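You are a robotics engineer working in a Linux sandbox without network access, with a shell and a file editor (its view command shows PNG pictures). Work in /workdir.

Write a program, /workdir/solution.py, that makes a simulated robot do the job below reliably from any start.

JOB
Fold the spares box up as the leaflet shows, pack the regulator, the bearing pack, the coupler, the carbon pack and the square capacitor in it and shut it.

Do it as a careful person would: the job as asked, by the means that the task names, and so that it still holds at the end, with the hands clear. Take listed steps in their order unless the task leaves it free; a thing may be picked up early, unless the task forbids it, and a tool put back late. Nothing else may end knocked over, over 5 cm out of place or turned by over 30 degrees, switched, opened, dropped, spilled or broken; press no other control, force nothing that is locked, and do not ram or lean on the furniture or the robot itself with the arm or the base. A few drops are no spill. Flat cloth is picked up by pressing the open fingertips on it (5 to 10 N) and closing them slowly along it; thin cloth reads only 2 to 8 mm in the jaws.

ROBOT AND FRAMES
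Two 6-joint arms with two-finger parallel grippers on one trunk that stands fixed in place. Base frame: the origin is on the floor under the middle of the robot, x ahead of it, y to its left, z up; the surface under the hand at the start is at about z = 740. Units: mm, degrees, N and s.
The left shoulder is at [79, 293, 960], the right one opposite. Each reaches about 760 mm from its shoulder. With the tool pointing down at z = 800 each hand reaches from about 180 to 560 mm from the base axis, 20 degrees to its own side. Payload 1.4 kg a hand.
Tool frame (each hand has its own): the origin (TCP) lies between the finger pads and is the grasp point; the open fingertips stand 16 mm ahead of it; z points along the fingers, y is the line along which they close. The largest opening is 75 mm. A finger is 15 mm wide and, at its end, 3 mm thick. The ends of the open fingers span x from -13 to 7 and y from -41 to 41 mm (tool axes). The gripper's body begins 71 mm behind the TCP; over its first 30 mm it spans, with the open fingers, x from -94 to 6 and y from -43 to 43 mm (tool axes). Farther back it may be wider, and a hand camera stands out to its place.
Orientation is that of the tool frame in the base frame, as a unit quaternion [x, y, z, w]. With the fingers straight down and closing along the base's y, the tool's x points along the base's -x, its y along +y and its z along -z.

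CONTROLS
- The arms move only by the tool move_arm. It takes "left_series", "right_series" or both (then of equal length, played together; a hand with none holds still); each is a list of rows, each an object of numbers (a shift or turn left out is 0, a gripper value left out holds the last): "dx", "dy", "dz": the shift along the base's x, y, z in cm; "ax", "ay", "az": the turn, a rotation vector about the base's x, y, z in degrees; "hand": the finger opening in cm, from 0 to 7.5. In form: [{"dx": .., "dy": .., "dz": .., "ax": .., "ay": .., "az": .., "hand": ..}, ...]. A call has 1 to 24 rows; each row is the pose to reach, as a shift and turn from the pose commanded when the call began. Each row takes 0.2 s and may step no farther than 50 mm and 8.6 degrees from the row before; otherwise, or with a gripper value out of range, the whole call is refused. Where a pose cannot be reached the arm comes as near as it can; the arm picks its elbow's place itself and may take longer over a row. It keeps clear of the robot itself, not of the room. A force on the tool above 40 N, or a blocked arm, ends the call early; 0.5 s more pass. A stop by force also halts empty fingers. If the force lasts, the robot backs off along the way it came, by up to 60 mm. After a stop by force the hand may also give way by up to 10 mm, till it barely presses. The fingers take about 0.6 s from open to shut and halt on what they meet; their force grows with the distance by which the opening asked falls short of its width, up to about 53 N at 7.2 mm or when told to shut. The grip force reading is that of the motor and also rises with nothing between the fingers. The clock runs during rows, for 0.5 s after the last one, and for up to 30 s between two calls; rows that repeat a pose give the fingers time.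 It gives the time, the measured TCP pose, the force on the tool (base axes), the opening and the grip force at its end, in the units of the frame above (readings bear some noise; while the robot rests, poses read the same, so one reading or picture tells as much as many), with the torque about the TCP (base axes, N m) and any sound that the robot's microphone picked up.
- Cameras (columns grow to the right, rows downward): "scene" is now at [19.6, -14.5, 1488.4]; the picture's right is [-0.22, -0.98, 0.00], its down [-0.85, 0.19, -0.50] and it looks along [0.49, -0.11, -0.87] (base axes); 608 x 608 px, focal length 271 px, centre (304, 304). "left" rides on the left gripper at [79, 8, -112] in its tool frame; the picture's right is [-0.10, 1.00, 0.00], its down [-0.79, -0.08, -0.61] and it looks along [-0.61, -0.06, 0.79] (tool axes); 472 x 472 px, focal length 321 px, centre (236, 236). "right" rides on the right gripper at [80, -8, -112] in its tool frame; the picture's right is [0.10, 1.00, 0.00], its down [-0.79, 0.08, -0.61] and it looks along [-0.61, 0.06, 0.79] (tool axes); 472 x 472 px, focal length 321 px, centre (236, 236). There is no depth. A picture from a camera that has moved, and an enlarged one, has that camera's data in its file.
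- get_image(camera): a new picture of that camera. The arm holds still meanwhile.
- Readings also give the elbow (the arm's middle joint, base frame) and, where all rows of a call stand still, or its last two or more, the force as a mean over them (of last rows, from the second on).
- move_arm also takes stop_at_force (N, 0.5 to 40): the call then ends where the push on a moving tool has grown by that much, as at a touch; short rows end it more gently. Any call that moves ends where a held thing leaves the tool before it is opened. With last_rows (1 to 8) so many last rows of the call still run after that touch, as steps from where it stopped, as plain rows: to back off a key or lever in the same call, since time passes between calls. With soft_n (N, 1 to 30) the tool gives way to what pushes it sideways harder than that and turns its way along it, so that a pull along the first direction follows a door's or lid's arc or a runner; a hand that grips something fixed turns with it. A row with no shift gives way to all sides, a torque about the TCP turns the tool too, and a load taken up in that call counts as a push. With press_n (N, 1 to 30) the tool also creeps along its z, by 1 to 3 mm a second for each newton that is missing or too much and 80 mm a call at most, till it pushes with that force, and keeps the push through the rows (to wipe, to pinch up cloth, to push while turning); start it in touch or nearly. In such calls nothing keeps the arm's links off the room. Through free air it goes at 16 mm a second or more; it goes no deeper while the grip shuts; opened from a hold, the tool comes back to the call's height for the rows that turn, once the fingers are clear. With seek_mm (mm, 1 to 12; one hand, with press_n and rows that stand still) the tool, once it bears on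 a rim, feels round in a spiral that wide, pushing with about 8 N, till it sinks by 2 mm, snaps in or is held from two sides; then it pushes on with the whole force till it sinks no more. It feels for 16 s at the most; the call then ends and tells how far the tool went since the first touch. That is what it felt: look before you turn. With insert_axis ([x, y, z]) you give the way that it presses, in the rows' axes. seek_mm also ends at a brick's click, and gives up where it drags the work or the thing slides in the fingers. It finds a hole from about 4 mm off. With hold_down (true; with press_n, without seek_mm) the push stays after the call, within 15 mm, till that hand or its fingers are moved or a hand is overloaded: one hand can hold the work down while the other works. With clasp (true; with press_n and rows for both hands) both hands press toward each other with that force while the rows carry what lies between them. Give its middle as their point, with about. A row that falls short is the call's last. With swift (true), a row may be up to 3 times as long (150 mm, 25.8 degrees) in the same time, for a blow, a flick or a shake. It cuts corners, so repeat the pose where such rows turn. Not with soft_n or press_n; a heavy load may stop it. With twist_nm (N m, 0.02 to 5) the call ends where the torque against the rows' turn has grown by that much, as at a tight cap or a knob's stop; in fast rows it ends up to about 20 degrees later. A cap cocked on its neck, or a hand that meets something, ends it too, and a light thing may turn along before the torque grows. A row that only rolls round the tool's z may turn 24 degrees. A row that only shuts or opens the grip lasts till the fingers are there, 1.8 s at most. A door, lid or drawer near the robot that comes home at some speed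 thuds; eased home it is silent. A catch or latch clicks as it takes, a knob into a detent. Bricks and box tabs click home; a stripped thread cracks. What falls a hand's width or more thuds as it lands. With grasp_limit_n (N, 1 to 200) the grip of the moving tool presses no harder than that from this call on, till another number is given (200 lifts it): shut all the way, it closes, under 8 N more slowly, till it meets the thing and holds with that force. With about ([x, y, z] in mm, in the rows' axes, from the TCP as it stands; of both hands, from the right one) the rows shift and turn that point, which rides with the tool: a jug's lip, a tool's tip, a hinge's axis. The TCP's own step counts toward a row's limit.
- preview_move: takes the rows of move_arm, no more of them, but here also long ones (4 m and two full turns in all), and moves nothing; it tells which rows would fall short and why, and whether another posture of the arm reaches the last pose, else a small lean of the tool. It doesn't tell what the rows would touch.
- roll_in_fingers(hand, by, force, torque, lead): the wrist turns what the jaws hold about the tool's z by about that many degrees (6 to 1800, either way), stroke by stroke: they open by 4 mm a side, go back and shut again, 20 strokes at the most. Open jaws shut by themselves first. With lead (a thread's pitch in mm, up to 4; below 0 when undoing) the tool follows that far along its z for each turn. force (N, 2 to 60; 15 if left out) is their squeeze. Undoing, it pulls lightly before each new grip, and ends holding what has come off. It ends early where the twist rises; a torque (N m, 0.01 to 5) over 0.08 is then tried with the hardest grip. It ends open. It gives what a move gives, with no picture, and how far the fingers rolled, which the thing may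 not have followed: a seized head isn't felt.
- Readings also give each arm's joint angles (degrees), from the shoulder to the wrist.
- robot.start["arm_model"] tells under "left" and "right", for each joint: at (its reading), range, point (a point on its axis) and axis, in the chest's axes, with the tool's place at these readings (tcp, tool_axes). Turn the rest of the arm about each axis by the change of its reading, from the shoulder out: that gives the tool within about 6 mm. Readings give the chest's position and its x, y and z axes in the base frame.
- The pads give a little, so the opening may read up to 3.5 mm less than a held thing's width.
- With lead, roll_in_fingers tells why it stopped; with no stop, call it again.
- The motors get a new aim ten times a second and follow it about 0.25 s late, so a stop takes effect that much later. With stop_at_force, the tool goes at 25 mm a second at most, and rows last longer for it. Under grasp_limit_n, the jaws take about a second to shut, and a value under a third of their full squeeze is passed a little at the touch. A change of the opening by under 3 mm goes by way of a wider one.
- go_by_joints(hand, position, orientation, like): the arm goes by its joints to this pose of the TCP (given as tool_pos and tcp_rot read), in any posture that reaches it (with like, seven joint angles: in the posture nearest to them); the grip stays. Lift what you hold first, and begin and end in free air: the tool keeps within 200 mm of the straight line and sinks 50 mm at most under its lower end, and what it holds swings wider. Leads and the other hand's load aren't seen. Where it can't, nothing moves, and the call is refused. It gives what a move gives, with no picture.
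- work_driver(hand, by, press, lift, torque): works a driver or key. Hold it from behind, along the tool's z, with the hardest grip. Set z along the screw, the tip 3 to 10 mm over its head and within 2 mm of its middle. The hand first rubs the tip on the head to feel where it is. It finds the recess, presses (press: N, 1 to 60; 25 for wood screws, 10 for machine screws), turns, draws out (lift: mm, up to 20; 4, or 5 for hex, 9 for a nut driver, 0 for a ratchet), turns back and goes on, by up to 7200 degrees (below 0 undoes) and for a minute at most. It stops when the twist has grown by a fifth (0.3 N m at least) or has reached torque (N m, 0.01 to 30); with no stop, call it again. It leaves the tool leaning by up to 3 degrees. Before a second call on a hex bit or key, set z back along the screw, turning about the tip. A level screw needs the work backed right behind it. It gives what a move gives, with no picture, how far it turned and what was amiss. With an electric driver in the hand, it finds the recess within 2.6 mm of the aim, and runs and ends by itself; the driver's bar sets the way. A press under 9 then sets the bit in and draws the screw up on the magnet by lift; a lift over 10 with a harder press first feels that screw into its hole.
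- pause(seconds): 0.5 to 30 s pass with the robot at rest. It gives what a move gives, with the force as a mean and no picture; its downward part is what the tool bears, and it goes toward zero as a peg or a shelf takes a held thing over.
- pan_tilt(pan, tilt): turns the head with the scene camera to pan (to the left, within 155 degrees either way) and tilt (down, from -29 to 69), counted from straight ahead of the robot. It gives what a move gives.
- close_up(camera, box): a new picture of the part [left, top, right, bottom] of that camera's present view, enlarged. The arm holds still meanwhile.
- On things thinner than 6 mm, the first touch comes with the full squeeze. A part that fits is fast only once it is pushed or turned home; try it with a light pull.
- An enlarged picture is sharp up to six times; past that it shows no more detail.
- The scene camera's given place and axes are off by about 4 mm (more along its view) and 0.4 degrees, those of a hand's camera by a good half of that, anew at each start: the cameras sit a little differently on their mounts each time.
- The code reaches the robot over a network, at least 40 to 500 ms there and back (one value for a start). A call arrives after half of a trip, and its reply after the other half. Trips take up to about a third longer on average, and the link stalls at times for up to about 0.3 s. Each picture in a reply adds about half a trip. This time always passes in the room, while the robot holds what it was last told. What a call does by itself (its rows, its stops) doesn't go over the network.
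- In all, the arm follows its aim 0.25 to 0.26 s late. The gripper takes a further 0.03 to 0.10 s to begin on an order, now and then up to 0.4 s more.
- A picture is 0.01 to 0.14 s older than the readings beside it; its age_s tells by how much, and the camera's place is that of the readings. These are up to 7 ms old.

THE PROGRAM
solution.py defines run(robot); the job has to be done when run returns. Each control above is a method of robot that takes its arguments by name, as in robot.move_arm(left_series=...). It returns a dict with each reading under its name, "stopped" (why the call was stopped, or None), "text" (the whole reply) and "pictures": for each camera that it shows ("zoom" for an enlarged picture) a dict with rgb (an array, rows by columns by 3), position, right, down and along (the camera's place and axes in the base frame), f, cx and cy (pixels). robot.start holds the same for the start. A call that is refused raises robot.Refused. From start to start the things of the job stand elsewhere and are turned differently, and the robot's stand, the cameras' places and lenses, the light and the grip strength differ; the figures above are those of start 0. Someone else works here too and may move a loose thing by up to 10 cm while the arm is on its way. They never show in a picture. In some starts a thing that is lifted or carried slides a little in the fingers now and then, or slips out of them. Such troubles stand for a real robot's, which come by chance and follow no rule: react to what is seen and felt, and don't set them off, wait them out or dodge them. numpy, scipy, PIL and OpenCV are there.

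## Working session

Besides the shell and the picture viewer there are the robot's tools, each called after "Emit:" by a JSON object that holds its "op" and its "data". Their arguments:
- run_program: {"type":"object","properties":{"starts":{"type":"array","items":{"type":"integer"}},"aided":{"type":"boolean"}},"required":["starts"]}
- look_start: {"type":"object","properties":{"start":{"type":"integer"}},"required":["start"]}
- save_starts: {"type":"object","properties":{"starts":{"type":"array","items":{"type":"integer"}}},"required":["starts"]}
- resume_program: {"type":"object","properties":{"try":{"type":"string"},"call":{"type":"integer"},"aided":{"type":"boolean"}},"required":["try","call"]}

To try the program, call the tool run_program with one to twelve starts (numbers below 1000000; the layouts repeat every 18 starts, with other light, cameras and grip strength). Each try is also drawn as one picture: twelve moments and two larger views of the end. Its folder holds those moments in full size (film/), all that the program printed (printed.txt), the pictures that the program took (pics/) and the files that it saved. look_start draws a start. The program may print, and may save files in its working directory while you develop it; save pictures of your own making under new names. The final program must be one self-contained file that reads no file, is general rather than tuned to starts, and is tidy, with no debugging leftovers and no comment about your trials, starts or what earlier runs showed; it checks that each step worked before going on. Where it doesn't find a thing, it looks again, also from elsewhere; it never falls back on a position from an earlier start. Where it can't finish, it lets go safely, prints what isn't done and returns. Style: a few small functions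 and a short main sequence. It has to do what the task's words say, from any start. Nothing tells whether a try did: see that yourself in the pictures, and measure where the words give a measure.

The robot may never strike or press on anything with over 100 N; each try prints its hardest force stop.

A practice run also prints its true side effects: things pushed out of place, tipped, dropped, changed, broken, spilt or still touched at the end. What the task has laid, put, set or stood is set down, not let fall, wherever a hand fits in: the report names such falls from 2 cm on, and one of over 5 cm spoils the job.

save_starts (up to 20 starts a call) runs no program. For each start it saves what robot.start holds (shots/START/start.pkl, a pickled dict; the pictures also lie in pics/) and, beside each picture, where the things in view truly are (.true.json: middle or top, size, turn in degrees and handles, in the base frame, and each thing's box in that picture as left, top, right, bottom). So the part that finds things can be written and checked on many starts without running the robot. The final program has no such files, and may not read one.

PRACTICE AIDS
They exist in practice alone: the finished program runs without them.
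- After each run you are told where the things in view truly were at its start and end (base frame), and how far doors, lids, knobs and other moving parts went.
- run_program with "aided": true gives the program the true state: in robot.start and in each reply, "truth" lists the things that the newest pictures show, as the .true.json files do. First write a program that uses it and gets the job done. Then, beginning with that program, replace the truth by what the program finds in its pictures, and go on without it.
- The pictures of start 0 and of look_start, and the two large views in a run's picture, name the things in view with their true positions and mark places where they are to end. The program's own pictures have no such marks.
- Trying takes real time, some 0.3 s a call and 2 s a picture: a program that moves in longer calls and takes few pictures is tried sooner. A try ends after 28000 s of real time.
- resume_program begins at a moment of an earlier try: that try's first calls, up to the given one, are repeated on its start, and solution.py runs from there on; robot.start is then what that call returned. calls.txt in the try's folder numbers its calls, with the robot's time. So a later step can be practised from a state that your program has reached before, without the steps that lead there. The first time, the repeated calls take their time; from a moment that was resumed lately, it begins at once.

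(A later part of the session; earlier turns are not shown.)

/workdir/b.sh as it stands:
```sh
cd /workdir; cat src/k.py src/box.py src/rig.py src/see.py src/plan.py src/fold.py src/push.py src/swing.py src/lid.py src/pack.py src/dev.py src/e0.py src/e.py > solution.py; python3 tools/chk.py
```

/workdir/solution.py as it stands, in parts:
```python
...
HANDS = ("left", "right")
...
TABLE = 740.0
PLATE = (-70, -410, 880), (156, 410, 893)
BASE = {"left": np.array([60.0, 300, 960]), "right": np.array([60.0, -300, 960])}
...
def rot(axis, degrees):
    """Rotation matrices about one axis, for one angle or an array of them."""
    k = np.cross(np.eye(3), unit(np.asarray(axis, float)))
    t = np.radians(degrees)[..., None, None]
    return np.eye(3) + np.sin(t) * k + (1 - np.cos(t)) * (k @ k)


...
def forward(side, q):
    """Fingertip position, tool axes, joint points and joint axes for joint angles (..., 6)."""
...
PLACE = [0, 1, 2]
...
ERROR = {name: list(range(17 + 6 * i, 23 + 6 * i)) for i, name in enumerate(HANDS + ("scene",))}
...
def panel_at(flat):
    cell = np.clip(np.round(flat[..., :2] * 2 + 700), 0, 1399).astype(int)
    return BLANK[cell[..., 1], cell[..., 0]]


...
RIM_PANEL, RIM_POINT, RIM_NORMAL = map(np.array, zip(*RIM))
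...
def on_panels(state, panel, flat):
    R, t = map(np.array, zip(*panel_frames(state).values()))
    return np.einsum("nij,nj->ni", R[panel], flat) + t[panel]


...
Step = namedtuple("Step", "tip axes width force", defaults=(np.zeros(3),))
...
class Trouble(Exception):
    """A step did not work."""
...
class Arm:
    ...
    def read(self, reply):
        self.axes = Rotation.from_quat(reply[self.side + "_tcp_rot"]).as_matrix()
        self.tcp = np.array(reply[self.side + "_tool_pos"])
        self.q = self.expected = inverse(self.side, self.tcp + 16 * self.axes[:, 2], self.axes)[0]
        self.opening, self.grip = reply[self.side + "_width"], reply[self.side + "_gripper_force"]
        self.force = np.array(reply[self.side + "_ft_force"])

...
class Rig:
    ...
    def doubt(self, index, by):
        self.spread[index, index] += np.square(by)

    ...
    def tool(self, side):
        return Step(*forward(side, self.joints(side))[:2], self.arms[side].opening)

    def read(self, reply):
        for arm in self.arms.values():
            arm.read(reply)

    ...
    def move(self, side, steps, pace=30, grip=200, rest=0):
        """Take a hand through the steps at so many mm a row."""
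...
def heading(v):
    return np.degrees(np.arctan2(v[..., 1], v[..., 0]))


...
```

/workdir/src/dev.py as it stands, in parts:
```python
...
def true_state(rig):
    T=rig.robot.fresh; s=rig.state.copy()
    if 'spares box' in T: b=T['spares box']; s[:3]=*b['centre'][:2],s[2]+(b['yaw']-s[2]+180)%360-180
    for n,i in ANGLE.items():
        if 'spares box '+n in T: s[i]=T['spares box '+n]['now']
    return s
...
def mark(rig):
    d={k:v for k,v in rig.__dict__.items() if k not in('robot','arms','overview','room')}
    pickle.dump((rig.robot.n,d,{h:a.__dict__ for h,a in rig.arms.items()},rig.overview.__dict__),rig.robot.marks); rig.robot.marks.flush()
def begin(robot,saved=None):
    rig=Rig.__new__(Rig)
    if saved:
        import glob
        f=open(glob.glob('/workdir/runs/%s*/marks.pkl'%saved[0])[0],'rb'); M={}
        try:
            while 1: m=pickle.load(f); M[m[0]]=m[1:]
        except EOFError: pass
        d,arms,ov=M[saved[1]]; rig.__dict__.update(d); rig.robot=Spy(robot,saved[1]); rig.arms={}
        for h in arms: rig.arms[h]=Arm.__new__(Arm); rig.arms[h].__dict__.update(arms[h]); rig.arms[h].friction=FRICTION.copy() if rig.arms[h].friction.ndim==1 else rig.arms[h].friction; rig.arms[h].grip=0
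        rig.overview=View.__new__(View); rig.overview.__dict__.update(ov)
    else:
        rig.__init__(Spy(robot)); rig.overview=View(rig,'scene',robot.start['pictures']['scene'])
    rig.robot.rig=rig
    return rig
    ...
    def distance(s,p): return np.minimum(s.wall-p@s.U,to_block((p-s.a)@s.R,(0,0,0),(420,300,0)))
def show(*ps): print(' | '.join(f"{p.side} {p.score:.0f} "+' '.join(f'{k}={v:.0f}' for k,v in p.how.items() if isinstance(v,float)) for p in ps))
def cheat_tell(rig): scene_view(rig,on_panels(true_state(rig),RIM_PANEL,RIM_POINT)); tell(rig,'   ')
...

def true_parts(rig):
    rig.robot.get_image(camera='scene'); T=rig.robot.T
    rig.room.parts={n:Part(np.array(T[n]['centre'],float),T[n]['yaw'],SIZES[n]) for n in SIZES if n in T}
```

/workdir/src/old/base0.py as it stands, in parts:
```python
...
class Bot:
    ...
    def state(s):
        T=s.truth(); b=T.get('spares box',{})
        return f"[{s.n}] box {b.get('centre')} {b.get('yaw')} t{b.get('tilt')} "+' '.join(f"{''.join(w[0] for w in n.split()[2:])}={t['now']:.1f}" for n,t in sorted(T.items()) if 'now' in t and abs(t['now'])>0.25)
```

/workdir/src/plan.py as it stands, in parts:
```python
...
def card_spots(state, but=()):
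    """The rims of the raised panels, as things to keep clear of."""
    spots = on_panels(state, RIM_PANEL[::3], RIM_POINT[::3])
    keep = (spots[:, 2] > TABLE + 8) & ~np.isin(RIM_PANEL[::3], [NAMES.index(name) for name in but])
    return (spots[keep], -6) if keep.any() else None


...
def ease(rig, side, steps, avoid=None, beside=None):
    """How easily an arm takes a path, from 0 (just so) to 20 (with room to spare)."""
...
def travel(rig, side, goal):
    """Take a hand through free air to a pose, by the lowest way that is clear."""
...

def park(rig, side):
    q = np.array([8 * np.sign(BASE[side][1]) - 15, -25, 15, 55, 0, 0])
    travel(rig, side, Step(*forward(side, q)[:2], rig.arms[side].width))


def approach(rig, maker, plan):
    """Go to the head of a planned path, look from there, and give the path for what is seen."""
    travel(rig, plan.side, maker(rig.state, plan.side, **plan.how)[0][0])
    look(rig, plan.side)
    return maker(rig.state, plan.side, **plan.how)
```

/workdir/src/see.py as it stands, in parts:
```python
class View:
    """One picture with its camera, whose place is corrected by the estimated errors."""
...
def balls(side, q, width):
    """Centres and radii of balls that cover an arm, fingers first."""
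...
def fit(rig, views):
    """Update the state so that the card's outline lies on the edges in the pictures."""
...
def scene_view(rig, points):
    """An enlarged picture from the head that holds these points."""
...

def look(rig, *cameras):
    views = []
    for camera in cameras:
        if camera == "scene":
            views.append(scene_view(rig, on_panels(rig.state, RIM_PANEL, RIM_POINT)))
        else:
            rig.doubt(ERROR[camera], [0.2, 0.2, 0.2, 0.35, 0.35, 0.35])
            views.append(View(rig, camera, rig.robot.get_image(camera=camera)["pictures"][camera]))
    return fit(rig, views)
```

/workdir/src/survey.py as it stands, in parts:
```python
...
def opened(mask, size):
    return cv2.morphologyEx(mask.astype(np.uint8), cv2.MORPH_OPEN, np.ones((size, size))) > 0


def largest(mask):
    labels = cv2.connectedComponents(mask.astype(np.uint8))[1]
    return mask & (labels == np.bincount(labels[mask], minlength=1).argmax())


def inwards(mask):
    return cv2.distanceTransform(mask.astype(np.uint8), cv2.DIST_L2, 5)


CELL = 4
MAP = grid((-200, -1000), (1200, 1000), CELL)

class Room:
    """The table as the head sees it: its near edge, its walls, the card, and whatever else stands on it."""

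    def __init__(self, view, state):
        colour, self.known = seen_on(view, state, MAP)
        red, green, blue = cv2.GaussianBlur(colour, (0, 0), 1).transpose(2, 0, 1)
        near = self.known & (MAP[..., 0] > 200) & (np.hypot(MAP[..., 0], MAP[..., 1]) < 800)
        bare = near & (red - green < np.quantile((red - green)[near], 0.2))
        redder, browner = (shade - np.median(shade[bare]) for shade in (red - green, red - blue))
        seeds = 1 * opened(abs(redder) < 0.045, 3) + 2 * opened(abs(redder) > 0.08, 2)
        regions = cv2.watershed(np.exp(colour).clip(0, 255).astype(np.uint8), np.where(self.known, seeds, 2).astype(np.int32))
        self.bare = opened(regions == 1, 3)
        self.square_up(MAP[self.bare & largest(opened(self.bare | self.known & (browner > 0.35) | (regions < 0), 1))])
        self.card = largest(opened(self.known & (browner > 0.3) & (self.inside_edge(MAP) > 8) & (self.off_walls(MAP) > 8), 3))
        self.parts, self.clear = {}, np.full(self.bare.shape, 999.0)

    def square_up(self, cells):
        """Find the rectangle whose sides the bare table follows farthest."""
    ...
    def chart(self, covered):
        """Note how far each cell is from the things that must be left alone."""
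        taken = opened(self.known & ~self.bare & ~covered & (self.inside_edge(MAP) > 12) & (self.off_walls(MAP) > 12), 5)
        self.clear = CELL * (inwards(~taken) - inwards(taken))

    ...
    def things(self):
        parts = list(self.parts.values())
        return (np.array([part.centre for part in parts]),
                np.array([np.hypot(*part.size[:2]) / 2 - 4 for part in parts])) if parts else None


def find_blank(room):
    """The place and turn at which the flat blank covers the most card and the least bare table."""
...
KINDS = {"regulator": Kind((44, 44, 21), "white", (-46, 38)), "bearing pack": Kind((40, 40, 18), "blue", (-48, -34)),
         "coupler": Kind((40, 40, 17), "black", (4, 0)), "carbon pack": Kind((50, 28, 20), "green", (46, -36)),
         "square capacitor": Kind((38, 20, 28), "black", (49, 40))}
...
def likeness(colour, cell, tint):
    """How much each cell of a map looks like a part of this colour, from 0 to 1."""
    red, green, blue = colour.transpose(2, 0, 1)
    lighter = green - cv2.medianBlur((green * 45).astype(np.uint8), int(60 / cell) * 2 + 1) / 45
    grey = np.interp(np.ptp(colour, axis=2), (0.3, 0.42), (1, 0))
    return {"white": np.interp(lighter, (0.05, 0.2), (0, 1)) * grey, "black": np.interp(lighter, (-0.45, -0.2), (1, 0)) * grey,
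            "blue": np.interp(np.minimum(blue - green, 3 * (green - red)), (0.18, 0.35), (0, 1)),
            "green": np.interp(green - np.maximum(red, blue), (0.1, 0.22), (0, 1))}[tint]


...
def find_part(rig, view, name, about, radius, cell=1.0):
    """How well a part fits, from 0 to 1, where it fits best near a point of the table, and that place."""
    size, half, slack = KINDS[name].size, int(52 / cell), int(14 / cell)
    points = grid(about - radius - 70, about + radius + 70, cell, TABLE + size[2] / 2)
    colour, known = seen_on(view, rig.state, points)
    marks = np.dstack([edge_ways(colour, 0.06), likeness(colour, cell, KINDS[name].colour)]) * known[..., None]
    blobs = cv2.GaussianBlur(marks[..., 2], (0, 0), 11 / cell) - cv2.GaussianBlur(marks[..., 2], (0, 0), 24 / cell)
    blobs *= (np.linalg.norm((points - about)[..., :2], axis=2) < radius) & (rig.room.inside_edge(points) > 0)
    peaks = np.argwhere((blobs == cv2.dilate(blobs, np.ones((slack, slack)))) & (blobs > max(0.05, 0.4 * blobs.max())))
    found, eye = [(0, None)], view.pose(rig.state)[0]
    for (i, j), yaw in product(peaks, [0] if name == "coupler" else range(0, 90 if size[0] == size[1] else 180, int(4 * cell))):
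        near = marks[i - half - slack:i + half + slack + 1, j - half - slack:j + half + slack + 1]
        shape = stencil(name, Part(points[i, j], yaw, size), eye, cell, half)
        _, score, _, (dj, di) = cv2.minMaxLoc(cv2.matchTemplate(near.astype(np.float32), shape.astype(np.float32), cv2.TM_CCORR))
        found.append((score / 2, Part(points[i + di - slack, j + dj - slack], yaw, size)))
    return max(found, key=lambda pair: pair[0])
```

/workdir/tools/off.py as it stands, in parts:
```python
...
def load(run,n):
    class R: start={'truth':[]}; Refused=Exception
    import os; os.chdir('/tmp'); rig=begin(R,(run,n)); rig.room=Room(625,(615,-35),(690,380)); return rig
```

View /workdir/view/a.png

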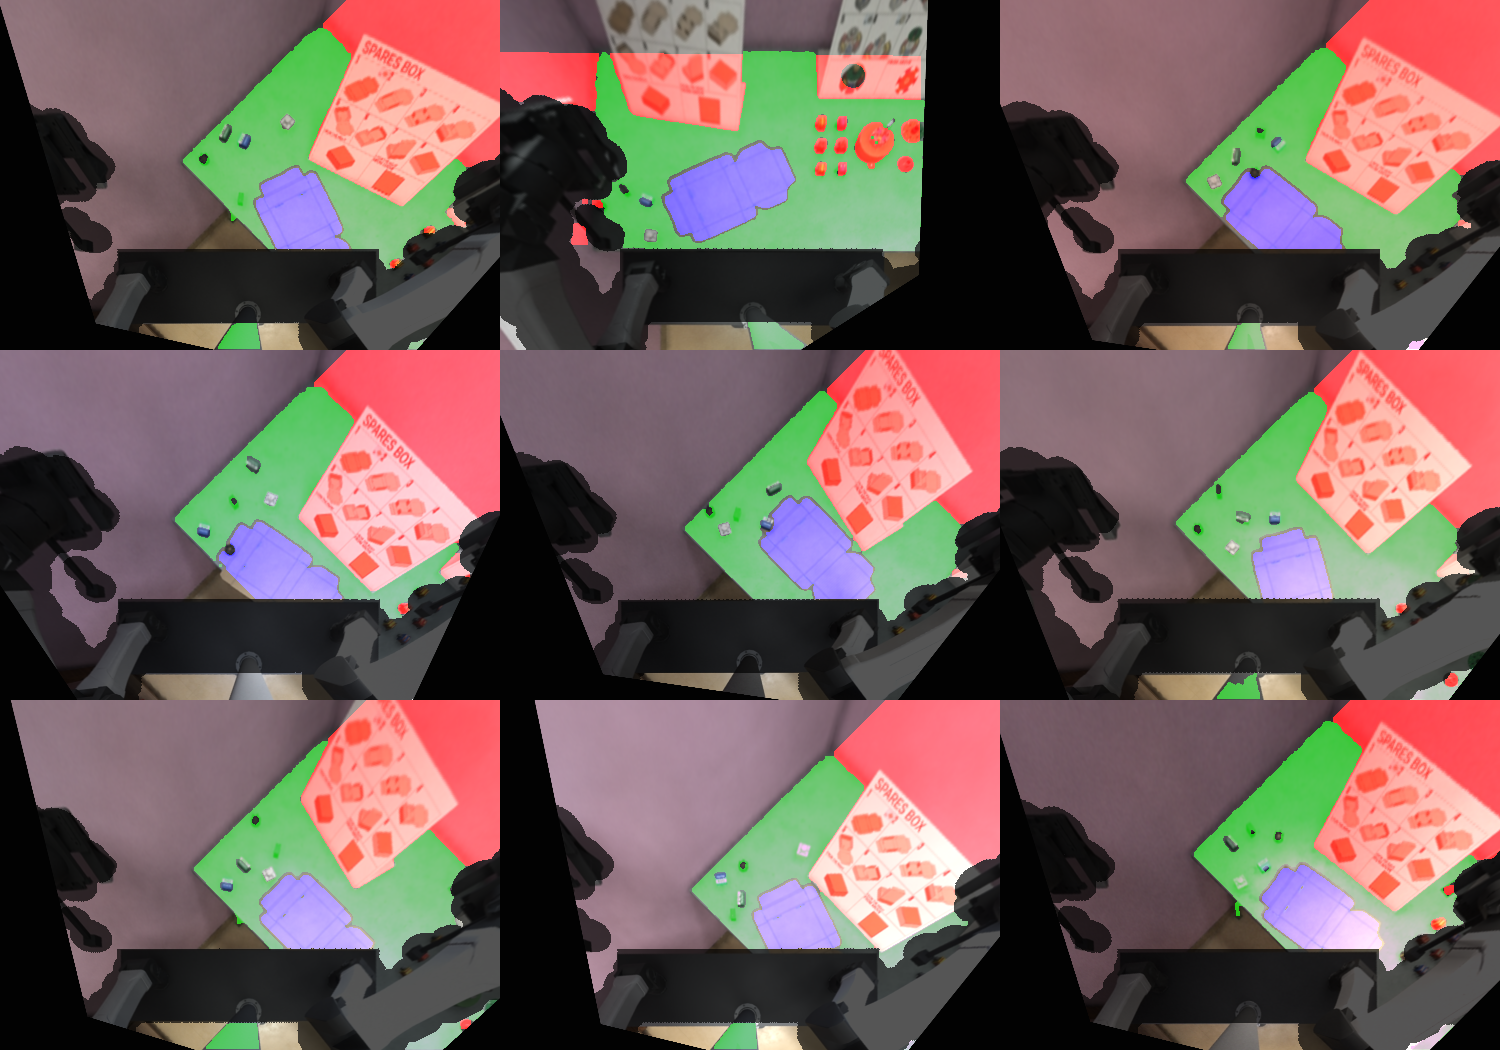

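```bash
cd /workdir; python3 - <<'E'
s=open('src/survey.py').read()
s=s.replace('''        self.square_up(MAP[self.bare & largest(opened(self.bare | self.known & (browner > 0.35) | (regions < 0), 1))])
''','''        self.square_up(MAP[opened(self.bare, 7) & (MAP[..., 0] > PLATE[1][0])])
''')
s=s.replace('''np.interp(green - np.maximum(red, blue), (0.1, 0.22), (0, 1))''','''np.interp(np.minimum(green - red, green - blue + 0.4), (0.25, 0.45), (0, 1))''')
s=s.replace('''    peaks = np.argwhere(''','''    for part in (part for key, part in rig.room.parts.items() if key != name):
        blobs *= np.linalg.norm(points - part.centre, axis=2) > 22
    peaks = np.argwhere(''')
s+='''

def lookouts(rig):
    """Pictures of the table in reach: from the head, then from each hand and the head as the arms swing about."""
    reach = MAP[rig.room.bare & (np.min([np.linalg.norm(MAP - BASE[side], axis=2) for side in HANDS], axis=0) < 800)
                & (MAP[..., 0] > PLATE[1][0])]
    yield scene_view(rig, reach)
    for side, pan in product(HANDS, (-10, 25)):
        travel(rig, side, Step(*forward(side, np.array([-pan * np.sign(BASE[side][1]), -5, 5, 85, 0, 0]))[:2], 75))
        yield hand_view(rig, side)
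        yield scene_view(rig, reach)
        park(rig, side)


def locate(rig, name):
    """Find a part anywhere on the table."""
    for view in lookouts(rig):
        rough = find_part(rig, view, name, np.array([450, 0, TABLE]), 680, 2.5)[1]
        if rough:
            score, part = find_part(rig, scene_view(rig, rough.centre[None]) if view.camera == "scene" else view, name, rough.centre, 25)
            note(rig, f"{name} {score:.2f}", part=(name, part))
            if score > 0.4:
                rig.room.parts[name] = part
                return
    raise Trouble(f"the {name} is not to be seen")


def survey(rig):
    """Draw the arms back and find the table, the blank and the parts."""
    for side, pan in zip(HANDS, (-5, -45)):
        rig.move(side, [parked(side, pan)], 40)
    for _ in range(2):
        rig.overview = View(rig, "scene", rig.robot.get_image(camera="scene")["pictures"]["scene"])
        rig.room = Room(rig.overview, rig.state)
        park(rig, *HANDS)
    rig.state[PLACE] = find_blank(rig.room)
    for name in reversed(KINDS):
        locate(rig, name)
    covered = CELL * inwards(panel_at((MAP - (*rig.state[:2], 0)) @ rot(Z, rig.state[2])) < 0) < 14
    rig.room.chart(covered | (cdist(MAP.reshape(-1, 3), rig.room.things()[0]).min(1) < 48).reshape(covered.shape))
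    if look(rig, "scene") < 60:
        raise Trouble("the blank is not to be seen")
'''
open('src/survey.py','w').write(s)

s=open('src/see.py').read()
s=s.replace('''def look(rig, *cameras):
    views = []
    for camera in cameras:
        if camera == "scene":
            views.append(scene_view(rig, on_panels(rig.state, RIM_PANEL, RIM_POINT)))
        else:
            rig.doubt(ERROR[camera], [0.2, 0.2, 0.2, 0.35, 0.35, 0.35])
            views.append(View(rig, camera, rig.robot.get_image(camera=camera)["pictures"][camera]))
    return fit(rig, views)
''','''def hand_view(rig, side):
    rig.doubt(ERROR[side], [0.2, 0.2, 0.2, 0.35, 0.35, 0.35])
    return View(rig, side, rig.robot.get_image(camera=side)["pictures"][side])


def look(rig, *cameras):
    rim = on_panels(rig.state, RIM_PANEL, RIM_POINT)
    return fit(rig, [scene_view(rig, rim) if camera == "scene" else hand_view(rig, camera) for camera in cameras])
''')
open('src/see.py','w').write(s)

s=open('src/plan.py').read()
a=s.index('def park('); b=s.index('def approach')
s=s[:a]+'''def parked(side, pan):
    return Step(*forward(side, np.array([pan, -45, 25, 55, 0, 0]))[:2], 75)


def park(rig, *sides):
    """Draw arms back to where they hide least of the table."""
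    for side in sides:
        goal = parked(side, heading(-rig.room.edge[0]) + (45 if side == "left" else 0))
        if np.linalg.norm(goal.tip - rig.tool(side).tip) > 30:
            travel(rig, side, goal._replace(width=rig.arms[side].width))


'''+s[b:]
open('src/plan.py','w').write(s)

s=open('src/dev.py').read()
a=s.index('class Room'); b=s.index('def show')
s=s[:a]+s[b:]
s=s.replace("not in('robot','arms','overview','room')}","not in('robot','arms','overview','room')}; d['parts']=dict(rig.room.parts) if hasattr(rig,'room') else {}")
s=s.replace(",rig.overview.__dict__),rig.robot.marks)",",None),rig.robot.marks)")
s=s.replace("        rig.overview=View.__new__(View); rig.overview.__dict__.update(ov)\n","        rig.overview=View.__new__(View); rig.room=Room.__new__(Room); rig.overview.__dict__,rig.room.__dict__=pickle.load(open(glob.glob('/workdir/runs/%s*/room.pkl'%saved[0])[0],'rb')); rig.room.parts=d['parts']; keep(rig)\n")
s=s[:s.index('def true_parts')]+'''def keep(rig): pickle.dump((rig.overview.__dict__,rig.room.__dict__),open('room.pkl','wb')); mark(rig)
def note(rig,text,part=None):
    t=rig.robot.fresh.get(part[0]) if part and part[1] else None
    print(text,np.r_[(part[1].centre-t['centre'])[:2],(part[1].yaw-t['yaw']+45)%90-45].round().astype(int) if t else '',end='; ')
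'''
open('src/dev.py','w').write(s)
E
cat > src/e.py <<'E'
def run(robot):
    rig=begin(robot); survey(rig); keep(rig); room=rig.room
    print('edge',round(heading(room.edge[0]),1),round(room.edge[1]),[(round(heading(w)),round(e)) for w,e in room.walls],rig.state[:3]-true_state(rig)[:3])
E
sed -i 's#src/plan.py#src/plan.py src/survey.py#' b.sh; sed -i '/^# The parts in their order/,/^Part = /d' src/pack.py; sh b.sh; python3 - <<'E'
exec(open('/workdir/solution.py').read())
for side,pan in(('left',0),('left',45),('right',-45)):
    c,r=balls(side,np.array([pan,-45,25,55,0,0.]),75); print(parked(side,pan).tip,((c[:,0]+c[:,1])/2**.5+r).max(),(c[:,1]+r).max())
print(forward('left',np.array([10,-5,5,85,0,0.]))[0])
E
```

```text
[ 287.7  300.  1103.8] 452.42558016443076 369.5
[ 221.   461.  1103.8] 483.5629759287156 497.8671389372737
[ 221.  -461.  1103.8] -100.20562748477141 -117.14213562373098
[ 277.1  338.3 1023.8]
```

```bash
cd /workdir; python3 - <<'E'
s=open('src/survey.py').read()
a=s.index('    for side, pan in product(HANDS, (-10, 25))'); b=s.index('def locate')
s=s[:a]+'''    for side, pan in product(HANDS, (-25, 25)):
        lookout = Step(*forward(side, np.array([pan, -5, 5, 80, 0, 0]))[:2], 75)
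        if ease(rig, side, [lookout], card_spots(rig.state)) > 0:
            travel(rig, side, lookout)
            views = hand_view(rig, side), scene_view(rig, reach)
            park(rig, side)
            yield from views


'''+s[b:]
open('src/survey.py','w').write(s)
E
sh b.sh
```

```text
(no output)
```

Emit:
{"op": "run_program", "data": {"starts": [1,9,10,11,12,13,14,15,16,17], "aided": true}}

```text
start 1: the program crashed; ended at 21 s after 10 calls; force stops 0; side effects: none; picture: runs/071_start1/film.png
truly, at the start (base frame, mm): spares box middle [404.0, 148.0, 741.0], turned -156.0 degrees; regulator middle [249.0, 387.0, 756.0], turned 84.0 degrees; spares box inside top [404.0, 147.0, 743.0], turned -156.0 degrees; bearing pack middle [390.0, 407.0, 749.0], turned 67.0 degrees; carbon pack middle [457.0, 584.0, 750.0], turned -24.0 degrees; square capacitor middle [427.0, 492.0, 757.0], turned -147.0 degrees; spares box inner wall middle [338.0, 294.0, 741.0], turned to 0.0 degrees (shut 90.0, open 0.0); spares box wall top middle [349.0, 270.0, 741.0], turned to -0.0 degrees (shut 90.0, open 0.0); spares box right back ear middle [342.0, 5.0, 741.0], turned to 0.0 degrees (shut 90.0, open 0.0); spares box right side middle [298.0, 101.0, 741.0], turned to 0.0 degrees (shut 90.0, open 0.0); spares box front wall middle [360.0, 245.0, 741.0], turned to -0.0 degrees (shut 90.0, open 0.0); spares box left front ear middle [465.0, 293.0, 741.0], turned to -0.0 degrees (shut 90.0, open 0.0); spares box right front ear middle [254.0, 199.0, 741.0], turned to -0.0 degrees (shut 90.0, open 0.0); spares box right lid wing middle [393.0, -86.0, 741.0], turned to 0.0 degrees (shut 90.0, open 0.0); spares box back wall middle [447.0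, 52.0, 741.0], turned to -0.0 degrees (shut 90.0, open 0.0); spares box lid middle [488.0, -40.0, 741.0], turned to 0.0 degrees (shut 90.0, open 0.0)
truly, at the end (base frame, mm): spares box middle [404.0, 148.0, 741.0], turned -156.0 degrees; regulator middle [249.0, 387.0, 756.0], turned 84.0 degrees; spares box inside top [404.0, 147.0, 743.0], turned -156.0 degrees; bearing pack middle [390.0, 407.0, 749.0], turned 67.0 degrees; coupler middle [367.0, 589.0, 750.0], turned -158.0 degrees; carbon pack middle [457.0, 584.0, 750.0], turned -24.0 degrees; square capacitor middle [427.0, 492.0, 757.0], turned -147.0 degrees; yellow pole coil middle [507.0, -264.0, 755.0], turned -95.0 degrees; blue pole coil middle [507.0, -342.0, 755.0], turned -84.0 degrees; spares box inner wall middle [338.0, 294.0, 741.0], turned to 0.0 degrees (shut 90.0, open 0.0); spares box right lid wing middle [393.0, -86.0, 741.0], turned to 0.0 degrees (shut 90.0, open 0.0); spares box wall top middle [349.0, 270.0, 741.0], turned to -0.0 degrees (shut 90.0, open 0.0)
truly, parts that move: spares box inner wall turns from 90 (shut) to 0 (open) degrees: 0 at the start, 0 to 0 on the way, 0 at the end; spares box wall top turns from 90 (shut) to 0 (open) degrees: -0 at the start, -0 to -0 on the way, -0 at the end; spares box right back ear turns from 90 (shut) to 0 (open) degrees: 0 at the start, 0 to 0 on the way, 0 at the end; spares box right side turns from 90 (shut) to 0 (open) degrees: 0 at the start, 0 to 0 on the way, 0 at the end; spares box front wall turns from 90 (shut) to 0 (open) degrees: -0 at the start, -0 to -0 on the way, -0 at the end; spares box left front ear turns from 90 (shut) to 0 (open) degrees: -0 at the start, -0 to -0 on the way, -0 at the end; spares box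 right front ear turns from 90 (shut) to 0 (open) degrees: -0 at the start, -0 to -0 on the way, -0 at the end; spares box right lid wing turns from 90 (shut) to 0 (open) degrees: 0 at the start, 0 to 0 on the way, 0 at the end
square capacitor 0.84 [ 2 -2 -1]; carbon pack 0.40 [ 429 -993  -22]; Traceback (most recent call last):
  File "<frozen runpy>", line 203, in _run_module_as_main
  File "<frozen runpy>", line 88, in _run_code
  File "solution.py", line 1371, in run
    rig=begin(robot); survey(rig); keep(rig); room=rig.room
                      ~~~~~~^^^^^
  File "solution.py", line 778, in survey
    locate(rig, name)
    ~~~~~~^^^^^^^^^^^
  File "solution.py", line 757, in locate
    for view in lookouts(rig):
                ~~~~~~~~^^^^^
  File "solution.py", line 749, in lookouts
    travel(rig, side, lookout)
    ~~~~~~^^^^^^^^^^^^^^^^^^^^
  File "solution.py", line 571, in travel
    rig.move(side, [Step(*forward(side, row)[:2], goal.width) for row in q], pace=40)
    ~~~~~~~~^^^^^^^^^^^^^^^^^^^^^^^^^^^^^^^^^^^^^^^^^^^^^^^^^^^^^^^^^^^^^^^^^^^^^^^^^
  File "solution.py", line 1342, in _m
    mark(s); r=_move(s,*a,**k); mark(s); return r
    ~~~~^^^
  File "solution.py", line 1324, in mark
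    pickle.dump((rig.robot.n,d,{h:a.__dict__ for h,a in rig.arms.items()},None),rig.robot.marks); rig.robot.marks.flush()
    ~~~~~~~~~~~^^^^^^^^^^^^^^^^^^^^^^^^^^^^^^^^^^^^^^^^^^^^^^^^^^^^^^^^^^^^^^^^^^^^^^^^^^^^^^^^^
_pickle.PicklingError: Can't pickle <class '<run_path>.Part'>: import of module '<run_path>' failed

start 9: the program crashed; ended at 13 s after 15 calls; force stops 0; side effects: none; picture: runs/071_start9/film.png
truly, at the start (base frame, mm): spares box middle [270.0, -163.0, 741.0], turned 172.0 degrees; regulator middle [673.0, -111.0, 756.0], turned -20.0 degrees; spares box inside top [269.0, -165.0, 743.0], turned 172.0 degrees; bearing pack middle [558.0, -21.0, 749.0], turned 1.0 degrees; coupler middle [499.0, -57.0, 750.0], turned 131.0 degrees; carbon pack middle [686.0, 62.0, 750.0], turned -29.0 degrees; spares box left side middle [384.0, -180.0, 741.0], turned to 0.0 degrees (shut 90.0, open 0.0); spares box left front ear middle [399.0, -74.0, 741.0], turned to -0.0 degrees (shut 90.0, open 0.0); spares box left back ear middle [369.0, -284.0, 741.0], turned to 0.0 degrees (shut 90.0, open 0.0); spares box front wall middle [285.0, -59.0, 741.0], turned to -0.0 degrees (shut 90.0, open 0.0); spares box back wall middle [254.0, -268.0, 741.0], turned to -0.0 degrees (shut 90.0, open 0.0); spares box wall top middle [289.0, -31.0, 741.0], turned to -0.0 degrees (shut 90.0, open 0.0); spares box inner wall middle [293.0, -5.0, 741.0], turned to 0.0 degrees (shut 90.0, open 0.0); leaflet middle [541.0, -368.0, 873.0], turned -129.0 degrees; spares box left lid wing middle [344.0, -386.0, 741.0], turned to 0.0 degrees (shut 90.0, open 0.0); spares box lid middle [240.0, -367.0, 741.0], turned to 0.0 degrees (shut 90.0, open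 0.0)
truly, at the end (base frame, mm): spares box middle [270.0, -163.0, 741.0], turned 172.0 degrees; regulator middle [673.0, -111.0, 756.0], turned -20.0 degrees; spares box inside top [269.0, -165.0, 743.0], turned 172.0 degrees; bearing pack middle [558.0, -21.0, 749.0], turned 1.0 degrees; coupler middle [499.0, -57.0, 750.0], turned 131.0 degrees; carbon pack middle [686.0, 62.0, 750.0], turned -29.0 degrees; square capacitor middle [516.0, 206.0, 757.0], turned 76.0 degrees; spares box lid flap middle [226.0, -462.0, 741.0], turned to 0.0 degrees (shut 90.0, open 0.0); yellow pole coil middle [101.0, -545.0, 755.0], turned -140.0 degrees; spares box lid middle [240.0, -367.0, 741.0], turned to 0.0 degrees (shut 90.0, open 0.0); red pole coil middle [164.0, -607.0, 755.0], turned -144.0 degrees; spares box left lid wing middle [344.0, -386.0, 741.0], turned to 0.0 degrees (shut 90.0, open 0.0); blue pole coil middle [46.0, -600.0, 755.0], turned -129.0 degrees; spares box back wall middle [254.0, -268.0, 741.0], turned to -0.0 degrees (shut 90.0, open 0.0); yellow pole coil middle [226.0, -669.0, 755.0], turned -135.0 degrees; red pole coil middle [108.0, -662.0, 755.0], turned -127.0 degrees
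truly, parts that move: spares box left side turns from 90 (shut) to 0 (open) degrees: 0 at the start, 0 to 0 on the way, 0 at the end; spares box left front ear turns from 90 (shut) to 0 (open) degrees: -0 at the start, -0 to -0 on the way, -0 at the end; spares box left back ear turns from 90 (shut) to 0 (open) degrees: 0 at the start, 0 to 0 on the way, 0 at the end; spares box front wall turns from 90 (shut) to 0 (open) degrees: -0 at the start, -0 to -0 on the way, -0 at the end; spares box back wall turns from 90 (shut) to 0 (open) degrees: -0 at the start, -0 to -0 on the way, -0 at the end; spares box wall top turns from 90 (shut) to 0 (open) degrees: -0 at the start, -0 to -0 on the way, -0 at the end; spares box inner wall turns from 90 (shut) to 0 (open) degrees: 0 at the start, 0 to 0 on the way, 0 at the end; spares box left lid wing turns from 90 (shut) to 0 (open) degrees: 0 at the start, 0 to 0 on the way, 0 at the end
square capacitor 0.81 [-5 -6  0]; carbon pack 0.50 [-8 -5  1]; coupler 0.68 [ -3  -4 -41]; bearing pack 0.70 [-4 -5 -1]; regulator 0.61 [-5 -4  2]; Traceback (most recent call last):
  File "<frozen runpy>", line 203, in _run_module_as_main
  File "<frozen runpy>", line 88, in _run_code
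  File "solution.py", line 1371, in run
    rig=begin(robot); survey(rig); keep(rig); room=rig.room
                                   ~~~~^^^^^
  File "solution.py", line 1348, in keep
    def keep(rig): pickle.dump((rig.overview.__dict__,rig.room.__dict__),open('room.pkl','wb')); mark(rig)
                   ~~~~~~~~~~~^^^^^^^^^^^^^^^^^^^^^^^^^^^^^^^^^^^^^^^^^^^^^^^^^^^^^^^^^^^^^^^^^
_pickle.PicklingError: Can't pickle <class '<run_path>.Part'>: import of module '<run_path>' failed

start 10: the program crashed; ended at 20 s after 15 calls; force stops 0; side effects: none; picture: runs/071_start10/film.png
truly, at the start (base frame, mm): spares box middle [331.0, -257.0, 741.0], turned 150.0 degrees; regulator middle [460.0, 14.0, 756.0], turned -110.0 degrees; spares box inside top [330.0, -259.0, 743.0], turned 150.0 degrees; bearing pack middle [515.0, 163.0, 749.0], turned 37.0 degrees; coupler middle [527.0, 77.0, 750.0], turned -37.0 degrees; carbon pack middle [543.0, -181.0, 750.0], turned 49.0 degrees; square capacitor middle [296.0, -30.0, 757.0], turned -84.0 degrees; spares box right front ear middle [286.0, -106.0, 741.0], turned to -0.0 degrees (shut 90.0, open 0.0); spares box front wall middle [385.0, -166.0, 741.0], turned to -0.0 degrees (shut 90.0, open 0.0); spares box wall top middle [398.0, -142.0, 741.0], turned to -0.0 degrees (shut 90.0, open 0.0); spares box right side middle [231.0, -199.0, 741.0], turned to 0.0 degrees (shut 90.0, open 0.0); spares box inner wall middle [412.0, -119.0, 741.0], turned to 0.0 degrees (shut 90.0, open 0.0); spares box left side middle [431.0, -316.0, 741.0], turned to 0.0 degrees (shut 90.0, open 0.0); spares box back wall middle [278.0, -349.0, 741.0], turned to -0.0 degrees (shut 90.0, open 0.0); spares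 box left front ear middle [485.0, -223.0, 741.0], turned to -0.0 degrees (shut 90.0, open 0.0); spares box right back ear middle [178.0, -290.0, 741.0], turned to 0.0 degrees (shut 90.0, open 0.0)
truly, at the end (base frame, mm): spares box middle [331.0, -257.0, 741.0], turned 150.0 degrees; regulator middle [460.0, 14.0, 756.0], turned -110.0 degrees; spares box inside top [330.0, -259.0, 743.0], turned 150.0 degrees; bearing pack middle [515.0, 163.0, 749.0], turned 37.0 degrees; coupler middle [527.0, 77.0, 750.0], turned -37.0 degrees; carbon pack middle [543.0, -181.0, 750.0], turned 49.0 degrees; square capacitor middle [296.0, -30.0, 757.0], turned -84.0 degrees; spares box lid middle [227.0, -435.0, 741.0], turned to 0.0 degrees (shut 90.0, open 0.0); spares box lid flap middle [179.0, -518.0, 741.0], turned to 0.0 degrees (shut 90.0, open 0.0); spares box left lid wing middle [317.0, -491.0, 741.0], turned to 0.0 degrees (shut 90.0, open 0.0); spares box back wall middle [278.0, -349.0, 741.0], turned to -0.0 degrees (shut 90.0, open 0.0); yellow pole coil middle [66.0, -580.0, 755.0], turned -140.0 degrees; spares box right back ear middle [178.0, -290.0, 741.0], turned to 0.0 degrees (shut 90.0, open 0.0); red pole coil middle [128.0, -643.0, 755.0], turned -144.0 degrees; spares box left back ear middle [378.0, -406.0, 741.0], turned to 0.0 degrees (shut 90.0, open 0.0); yellow pole coil middle [190.0, -705.0, 755.0], turned -135.0 degrees
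truly, parts that move: spares box right front ear turns from 90 (shut) to 0 (open) degrees: -0 at the start, -0 to -0 on the way, -0 at the end; spares box front wall turns from 90 (shut) to 0 (open) degrees: -0 at the start, -0 to -0 on the way, -0 at the end; spares box wall top turns from 90 (shut) to 0 (open) degrees: -0 at the start, -0 to -0 on the way, -0 at the end; spares box right side turns from 90 (shut) to 0 (open) degrees: 0 at the start, 0 to 0 on the way, 0 at the end; spares box inner wall turns from 90 (shut) to 0 (open) degrees: 0 at the start, 0 to 0 on the way, 0 at the end; spares box left side turns from 90 (shut) to 0 (open) degrees: 0 at the start, 0 to 0 on the way, 0 at the end; spares box back wall turns from 90 (shut) to 0 (open) degrees: -0 at the start, -0 to -0 on the way, -0 at the end; spares box left front ear turns from 90 (shut) to 0 (open) degrees: -0 at the start, -0 to -0 on the way, -0 at the end
square capacitor 0.77 [-4 -5  0]; carbon pack 0.60 [-4 -4 -1]; coupler 0.71 [-4 -4 37]; bearing pack 0.68 [-4 -6 -1]; regulator 0.64 [-4 -5  2]; Traceback (most recent call last):
  File "<frozen runpy>", line 203, in _run_module_as_main
  File "<frozen runpy>", line 88, in _run_code
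  File "solution.py", line 1371, in run
    rig=begin(robot); survey(rig); keep(rig); room=rig.room
                                   ~~~~^^^^^
  File "solution.py", line 1348, in keep
    def keep(rig): pickle.dump((rig.overview.__dict__,rig.room.__dict__),open('room.pkl','wb')); mark(rig)
                   ~~~~~~~~~~~^^^^^^^^^^^^^^^^^^^^^^^^^^^^^^^^^^^^^^^^^^^^^^^^^^^^^^^^^^^^^^^^^
_pickle.PicklingError: Can't pickle <class '<run_path>.Part'>: import of module '<run_path>' failed

start 11: the program crashed; ended at 17 s after 15 calls; force stops 0; side effects: none; picture: runs/071_start11/film.png
truly, at the start (base frame, mm): spares box middle [426.0, -128.0, 741.0], turned 157.0 degrees; regulator middle [594.0, -36.0, 758.0], turned -60.0 degrees; spares box inside top [426.0, -130.0, 743.0], turned 157.0 degrees; bearing pack middle [527.0, 163.0, 749.0], turned 126.0 degrees; coupler middle [687.0, 18.0, 750.0], turned -49.0 degrees; carbon pack middle [639.0, -129.0, 750.0], turned 124.0 degrees; square capacitor middle [619.0, 102.0, 757.0], turned -25.0 degrees; spares box right back ear middle [279.0, -180.0, 741.0], turned to 0.0 degrees (shut 90.0, open 0.0); spares box right side middle [320.0, -83.0, 741.0], turned to -0.0 degrees (shut 90.0, open 0.0); spares box back wall middle [385.0, -226.0, 741.0], turned to -0.0 degrees (shut 90.0, open 0.0); spares box right front ear middle [362.0, 16.0, 741.0], turned to -0.0 degrees (shut 90.0, open 0.0); spares box right lid wing middle [248.0, -280.0, 741.0], turned to 0.0 degrees (shut 90.0, open 0.0); spares box lid middle [346.0, -318.0, 741.0], turned to 0.0 degrees (shut 90.0, open 0.0); spares box front wall middle [468.0, -31.0, 741.0], turned to -0.0 degrees (shut 90.0, open 0.0);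 spares box left back ear middle [492.0, -270.0, 741.0], turned to 0.0 degrees (shut 90.0, open 0.0); spares box wall top middle [478.0, -6.0, 741.0], turned to 0.0 degrees (shut 90.0, open 0.0)
truly, at the end (base frame, mm): spares box middle [426.0, -128.0, 741.0], turned 157.0 degrees; regulator middle [594.0, -36.0, 758.0], turned -60.0 degrees; spares box inside top [426.0, -130.0, 743.0], turned 157.0 degrees; bearing pack middle [527.0, 163.0, 749.0], turned 126.0 degrees; coupler middle [687.0, 18.0, 750.0], turned -49.0 degrees; carbon pack middle [639.0, -129.0, 750.0], turned 124.0 degrees; square capacitor middle [619.0, 102.0, 757.0], turned -25.0 degrees; yellow pole coil middle [137.0, -580.0, 755.0], turned -140.0 degrees; spares box lid flap middle [309.0, -407.0, 741.0], turned to 0.0 degrees (shut 90.0, open 0.0); red pole coil middle [199.0, -643.0, 755.0], turned -144.0 degrees; spares box right lid wing middle [248.0, -280.0, 741.0], turned to 0.0 degrees (shut 90.0, open 0.0); spares box lid middle [346.0, -318.0, 741.0], turned to 0.0 degrees (shut 90.0, open 0.0); blue pole coil middle [82.0, -635.0, 755.0], turned -129.0 degrees; red pole coil middle [144.0, -698.0, 755.0], turned -127.0 degrees; yellow pole coil middle [261.0, -705.0, 755.0], turned -135.0 degrees
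truly, parts that move: spares box right back ear turns from 90 (shut) to 0 (open) degrees: 0 at the start, 0 to 0 on the way, 0 at the end; spares box right side turns from 90 (shut) to 0 (open) degrees: -0 at the start, -0 to -0 on the way, -0 at the end; spares box back wall turns from 90 (shut) to 0 (open) degrees: -0 at the start, -0 to -0 on the way, -0 at the end; spares box right front ear turns from 90 (shut) to 0 (open) degrees: -0 at the start, -0 to -0 on the way, -0 at the end; spares box right lid wing turns from 90 (shut) to 0 (open) degrees: 0 at the start, 0 to 0 on the way, 0 at the end; spares box lid turns from 90 (shut) to 0 (open) degrees: 0 at the start, 0 to 0 on the way, 0 at the end; spares box front wall turns from 90 (shut) to 0 (open) degrees: -0 at the start, -0 to -0 on the way, -0 at the end; spares box left back ear turns from 90 (shut) to 0 (open) degrees: 0 at the start, 0 to 0 on the way, 0 at the end
square capacitor 0.81 [7 6 1]; carbon pack 0.70 [5 4 0]; coupler 0.71 [  9   4 -41]; bearing pack 0.70 [8 6 0]; regulator 0.64 [8 4 2]; Traceback (most recent call last):
  File "<frozen runpy>", line 203, in _run_module_as_main
  File "<frozen runpy>", line 88, in _run_code
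  File "solution.py", line 1371, in run
    rig=begin(robot); survey(rig); keep(rig); room=rig.room
                                   ~~~~^^^^^
  File "solution.py", line 1348, in keep
    def keep(rig): pickle.dump((rig.overview.__dict__,rig.room.__dict__),open('room.pkl','wb')); mark(rig)
                   ~~~~~~~~~~~^^^^^^^^^^^^^^^^^^^^^^^^^^^^^^^^^^^^^^^^^^^^^^^^^^^^^^^^^^^^^^^^^
_pickle.PicklingError: Can't pickle <class '<run_path>.Part'>: import of module '<run_path>' failed

start 12: the program crashed; ended at 16 s after 15 calls; force stops 0; side effects: none; picture: runs/071_start12/film.png
truly, at the start (base frame, mm): spares box middle [421.0, -156.0, 741.0], turned 153.0 degrees; regulator middle [669.0, -109.0, 756.0], turned -48.0 degrees; spares box inside top [420.0, -157.0, 743.0], turned 153.0 degrees; bearing pack middle [592.0, 174.0, 749.0], turned 11.0 degrees; coupler middle [712.0, -67.0, 750.0], turned 134.0 degrees; carbon pack middle [556.0, 54.0, 750.0], turned 9.0 degrees; square capacitor middle [629.0, 18.0, 757.0], turned -178.0 degrees; spares box back wall middle [373.0, -250.0, 741.0], turned to -0.0 degrees (shut 90.0, open 0.0); spares box left back ear middle [476.0, -302.0, 741.0], turned to 0.0 degrees (shut 90.0, open 0.0); spares box lid middle [327.0, -339.0, 741.0], turned to 0.0 degrees (shut 90.0, open 0.0); spares box right back ear middle [270.0, -197.0, 741.0], turned to 0.0 degrees (shut 90.0, open 0.0); spares box left side middle [524.0, -209.0, 741.0], turned to 0.0 degrees (shut 90.0, open 0.0); spares box right side middle [318.0, -103.0, 741.0], turned to 0.0 degrees (shut 90.0, open 0.0); spares box left lid wing middle [419.0, -390.0, 741.0], turned to 0.0 degrees (shut 90.0, open 0.0); spares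 box right lid wing middle [232.0, -294.0, 741.0], turned to 0.0 degrees (shut 90.0, open 0.0); spares box front wall middle [469.0, -62.0, 741.0], turned to -0.0 degrees (shut 90.0, open 0.0)
truly, at the end (base frame, mm): spares box middle [421.0, -156.0, 741.0], turned 153.0 degrees; regulator middle [669.0, -109.0, 756.0], turned -48.0 degrees; spares box inside top [420.0, -157.0, 743.0], turned 153.0 degrees; bearing pack middle [592.0, 174.0, 749.0], turned 11.0 degrees; coupler middle [712.0, -67.0, 750.0], turned 134.0 degrees; carbon pack middle [556.0, 54.0, 750.0], turned 9.0 degrees; square capacitor middle [629.0, 18.0, 757.0], turned -178.0 degrees; spares box lid flap middle [283.0, -425.0, 741.0], turned to 0.0 degrees (shut 90.0, open 0.0); yellow pole coil middle [207.0, -580.0, 755.0], turned -140.0 degrees; spares box right lid wing middle [232.0, -294.0, 741.0], turned to 0.0 degrees (shut 90.0, open 0.0); blue pole coil middle [152.0, -635.0, 755.0], turned -129.0 degrees; spares box lid middle [327.0, -339.0, 741.0], turned to 0.0 degrees (shut 90.0, open 0.0); red pole coil middle [270.0, -643.0, 755.0], turned -144.0 degrees; spares box left lid wing middle [419.0, -390.0, 741.0], turned to 0.0 degrees (shut 90.0, open 0.0); red pole coil middle [214.0, -698.0, 755.0], turned -127.0 degrees
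truly, parts that move: spares box back wall turns from 90 (shut) to 0 (open) degrees: -0 at the start, -0 to -0 on the way, -0 at the end; spares box left back ear turns from 90 (shut) to 0 (open) degrees: 0 at the start, 0 to 0 on the way, 0 at the end; spares box lid turns from 90 (shut) to 0 (open) degrees: 0 at the start, 0 to 0 on the way, 0 at the end; spares box right back ear turns from 90 (shut) to 0 (open) degrees: 0 at the start, 0 to 0 on the way, 0 at the end; spares box left side turns from 90 (shut) to 0 (open) degrees: 0 at the start, 0 to 0 on the way, 0 at the end; spares box right side turns from 90 (shut) to 0 (open) degrees: 0 at the start, 0 to 0 on the way, 0 at the end; spares box left lid wing turns from 90 (shut) to 0 (open) degrees: 0 at the start, 0 to 0 on the way, 0 at the end; spares box right lid wing turns from 90 (shut) to 0 (open) degrees: 0 at the start, 0 to 0 on the way, 0 at the end
square capacitor 0.73 [ 7  1 -2]; carbon pack 0.59 [ 7  2 -1]; coupler 0.65 [ 10   0 -44]; bearing pack 0.71 [6 4 1]; regulator 0.57 [10  0  2]; Traceback (most recent call last):
  File "<frozen runpy>", line 203, in _run_module_as_main
  File "<frozen runpy>", line 88, in _run_code
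  File "solution.py", line 1371, in run
    rig=begin(robot); survey(rig); keep(rig); room=rig.room
                                   ~~~~^^^^^
  File "solution.py", line 1348, in keep
    def keep(rig): pickle.dump((rig.overview.__dict__,rig.room.__dict__),open('room.pkl','wb')); mark(rig)
                   ~~~~~~~~~~~^^^^^^^^^^^^^^^^^^^^^^^^^^^^^^^^^^^^^^^^^^^^^^^^^^^^^^^^^^^^^^^^^
_pickle.PicklingError: Can't pickle <class '<run_path>.Part'>: import of module '<run_path>' failed

start 13: the program crashed; ended at 10 s after 7 calls; force stops 0; side effects: none; picture: runs/071_start13/film.png
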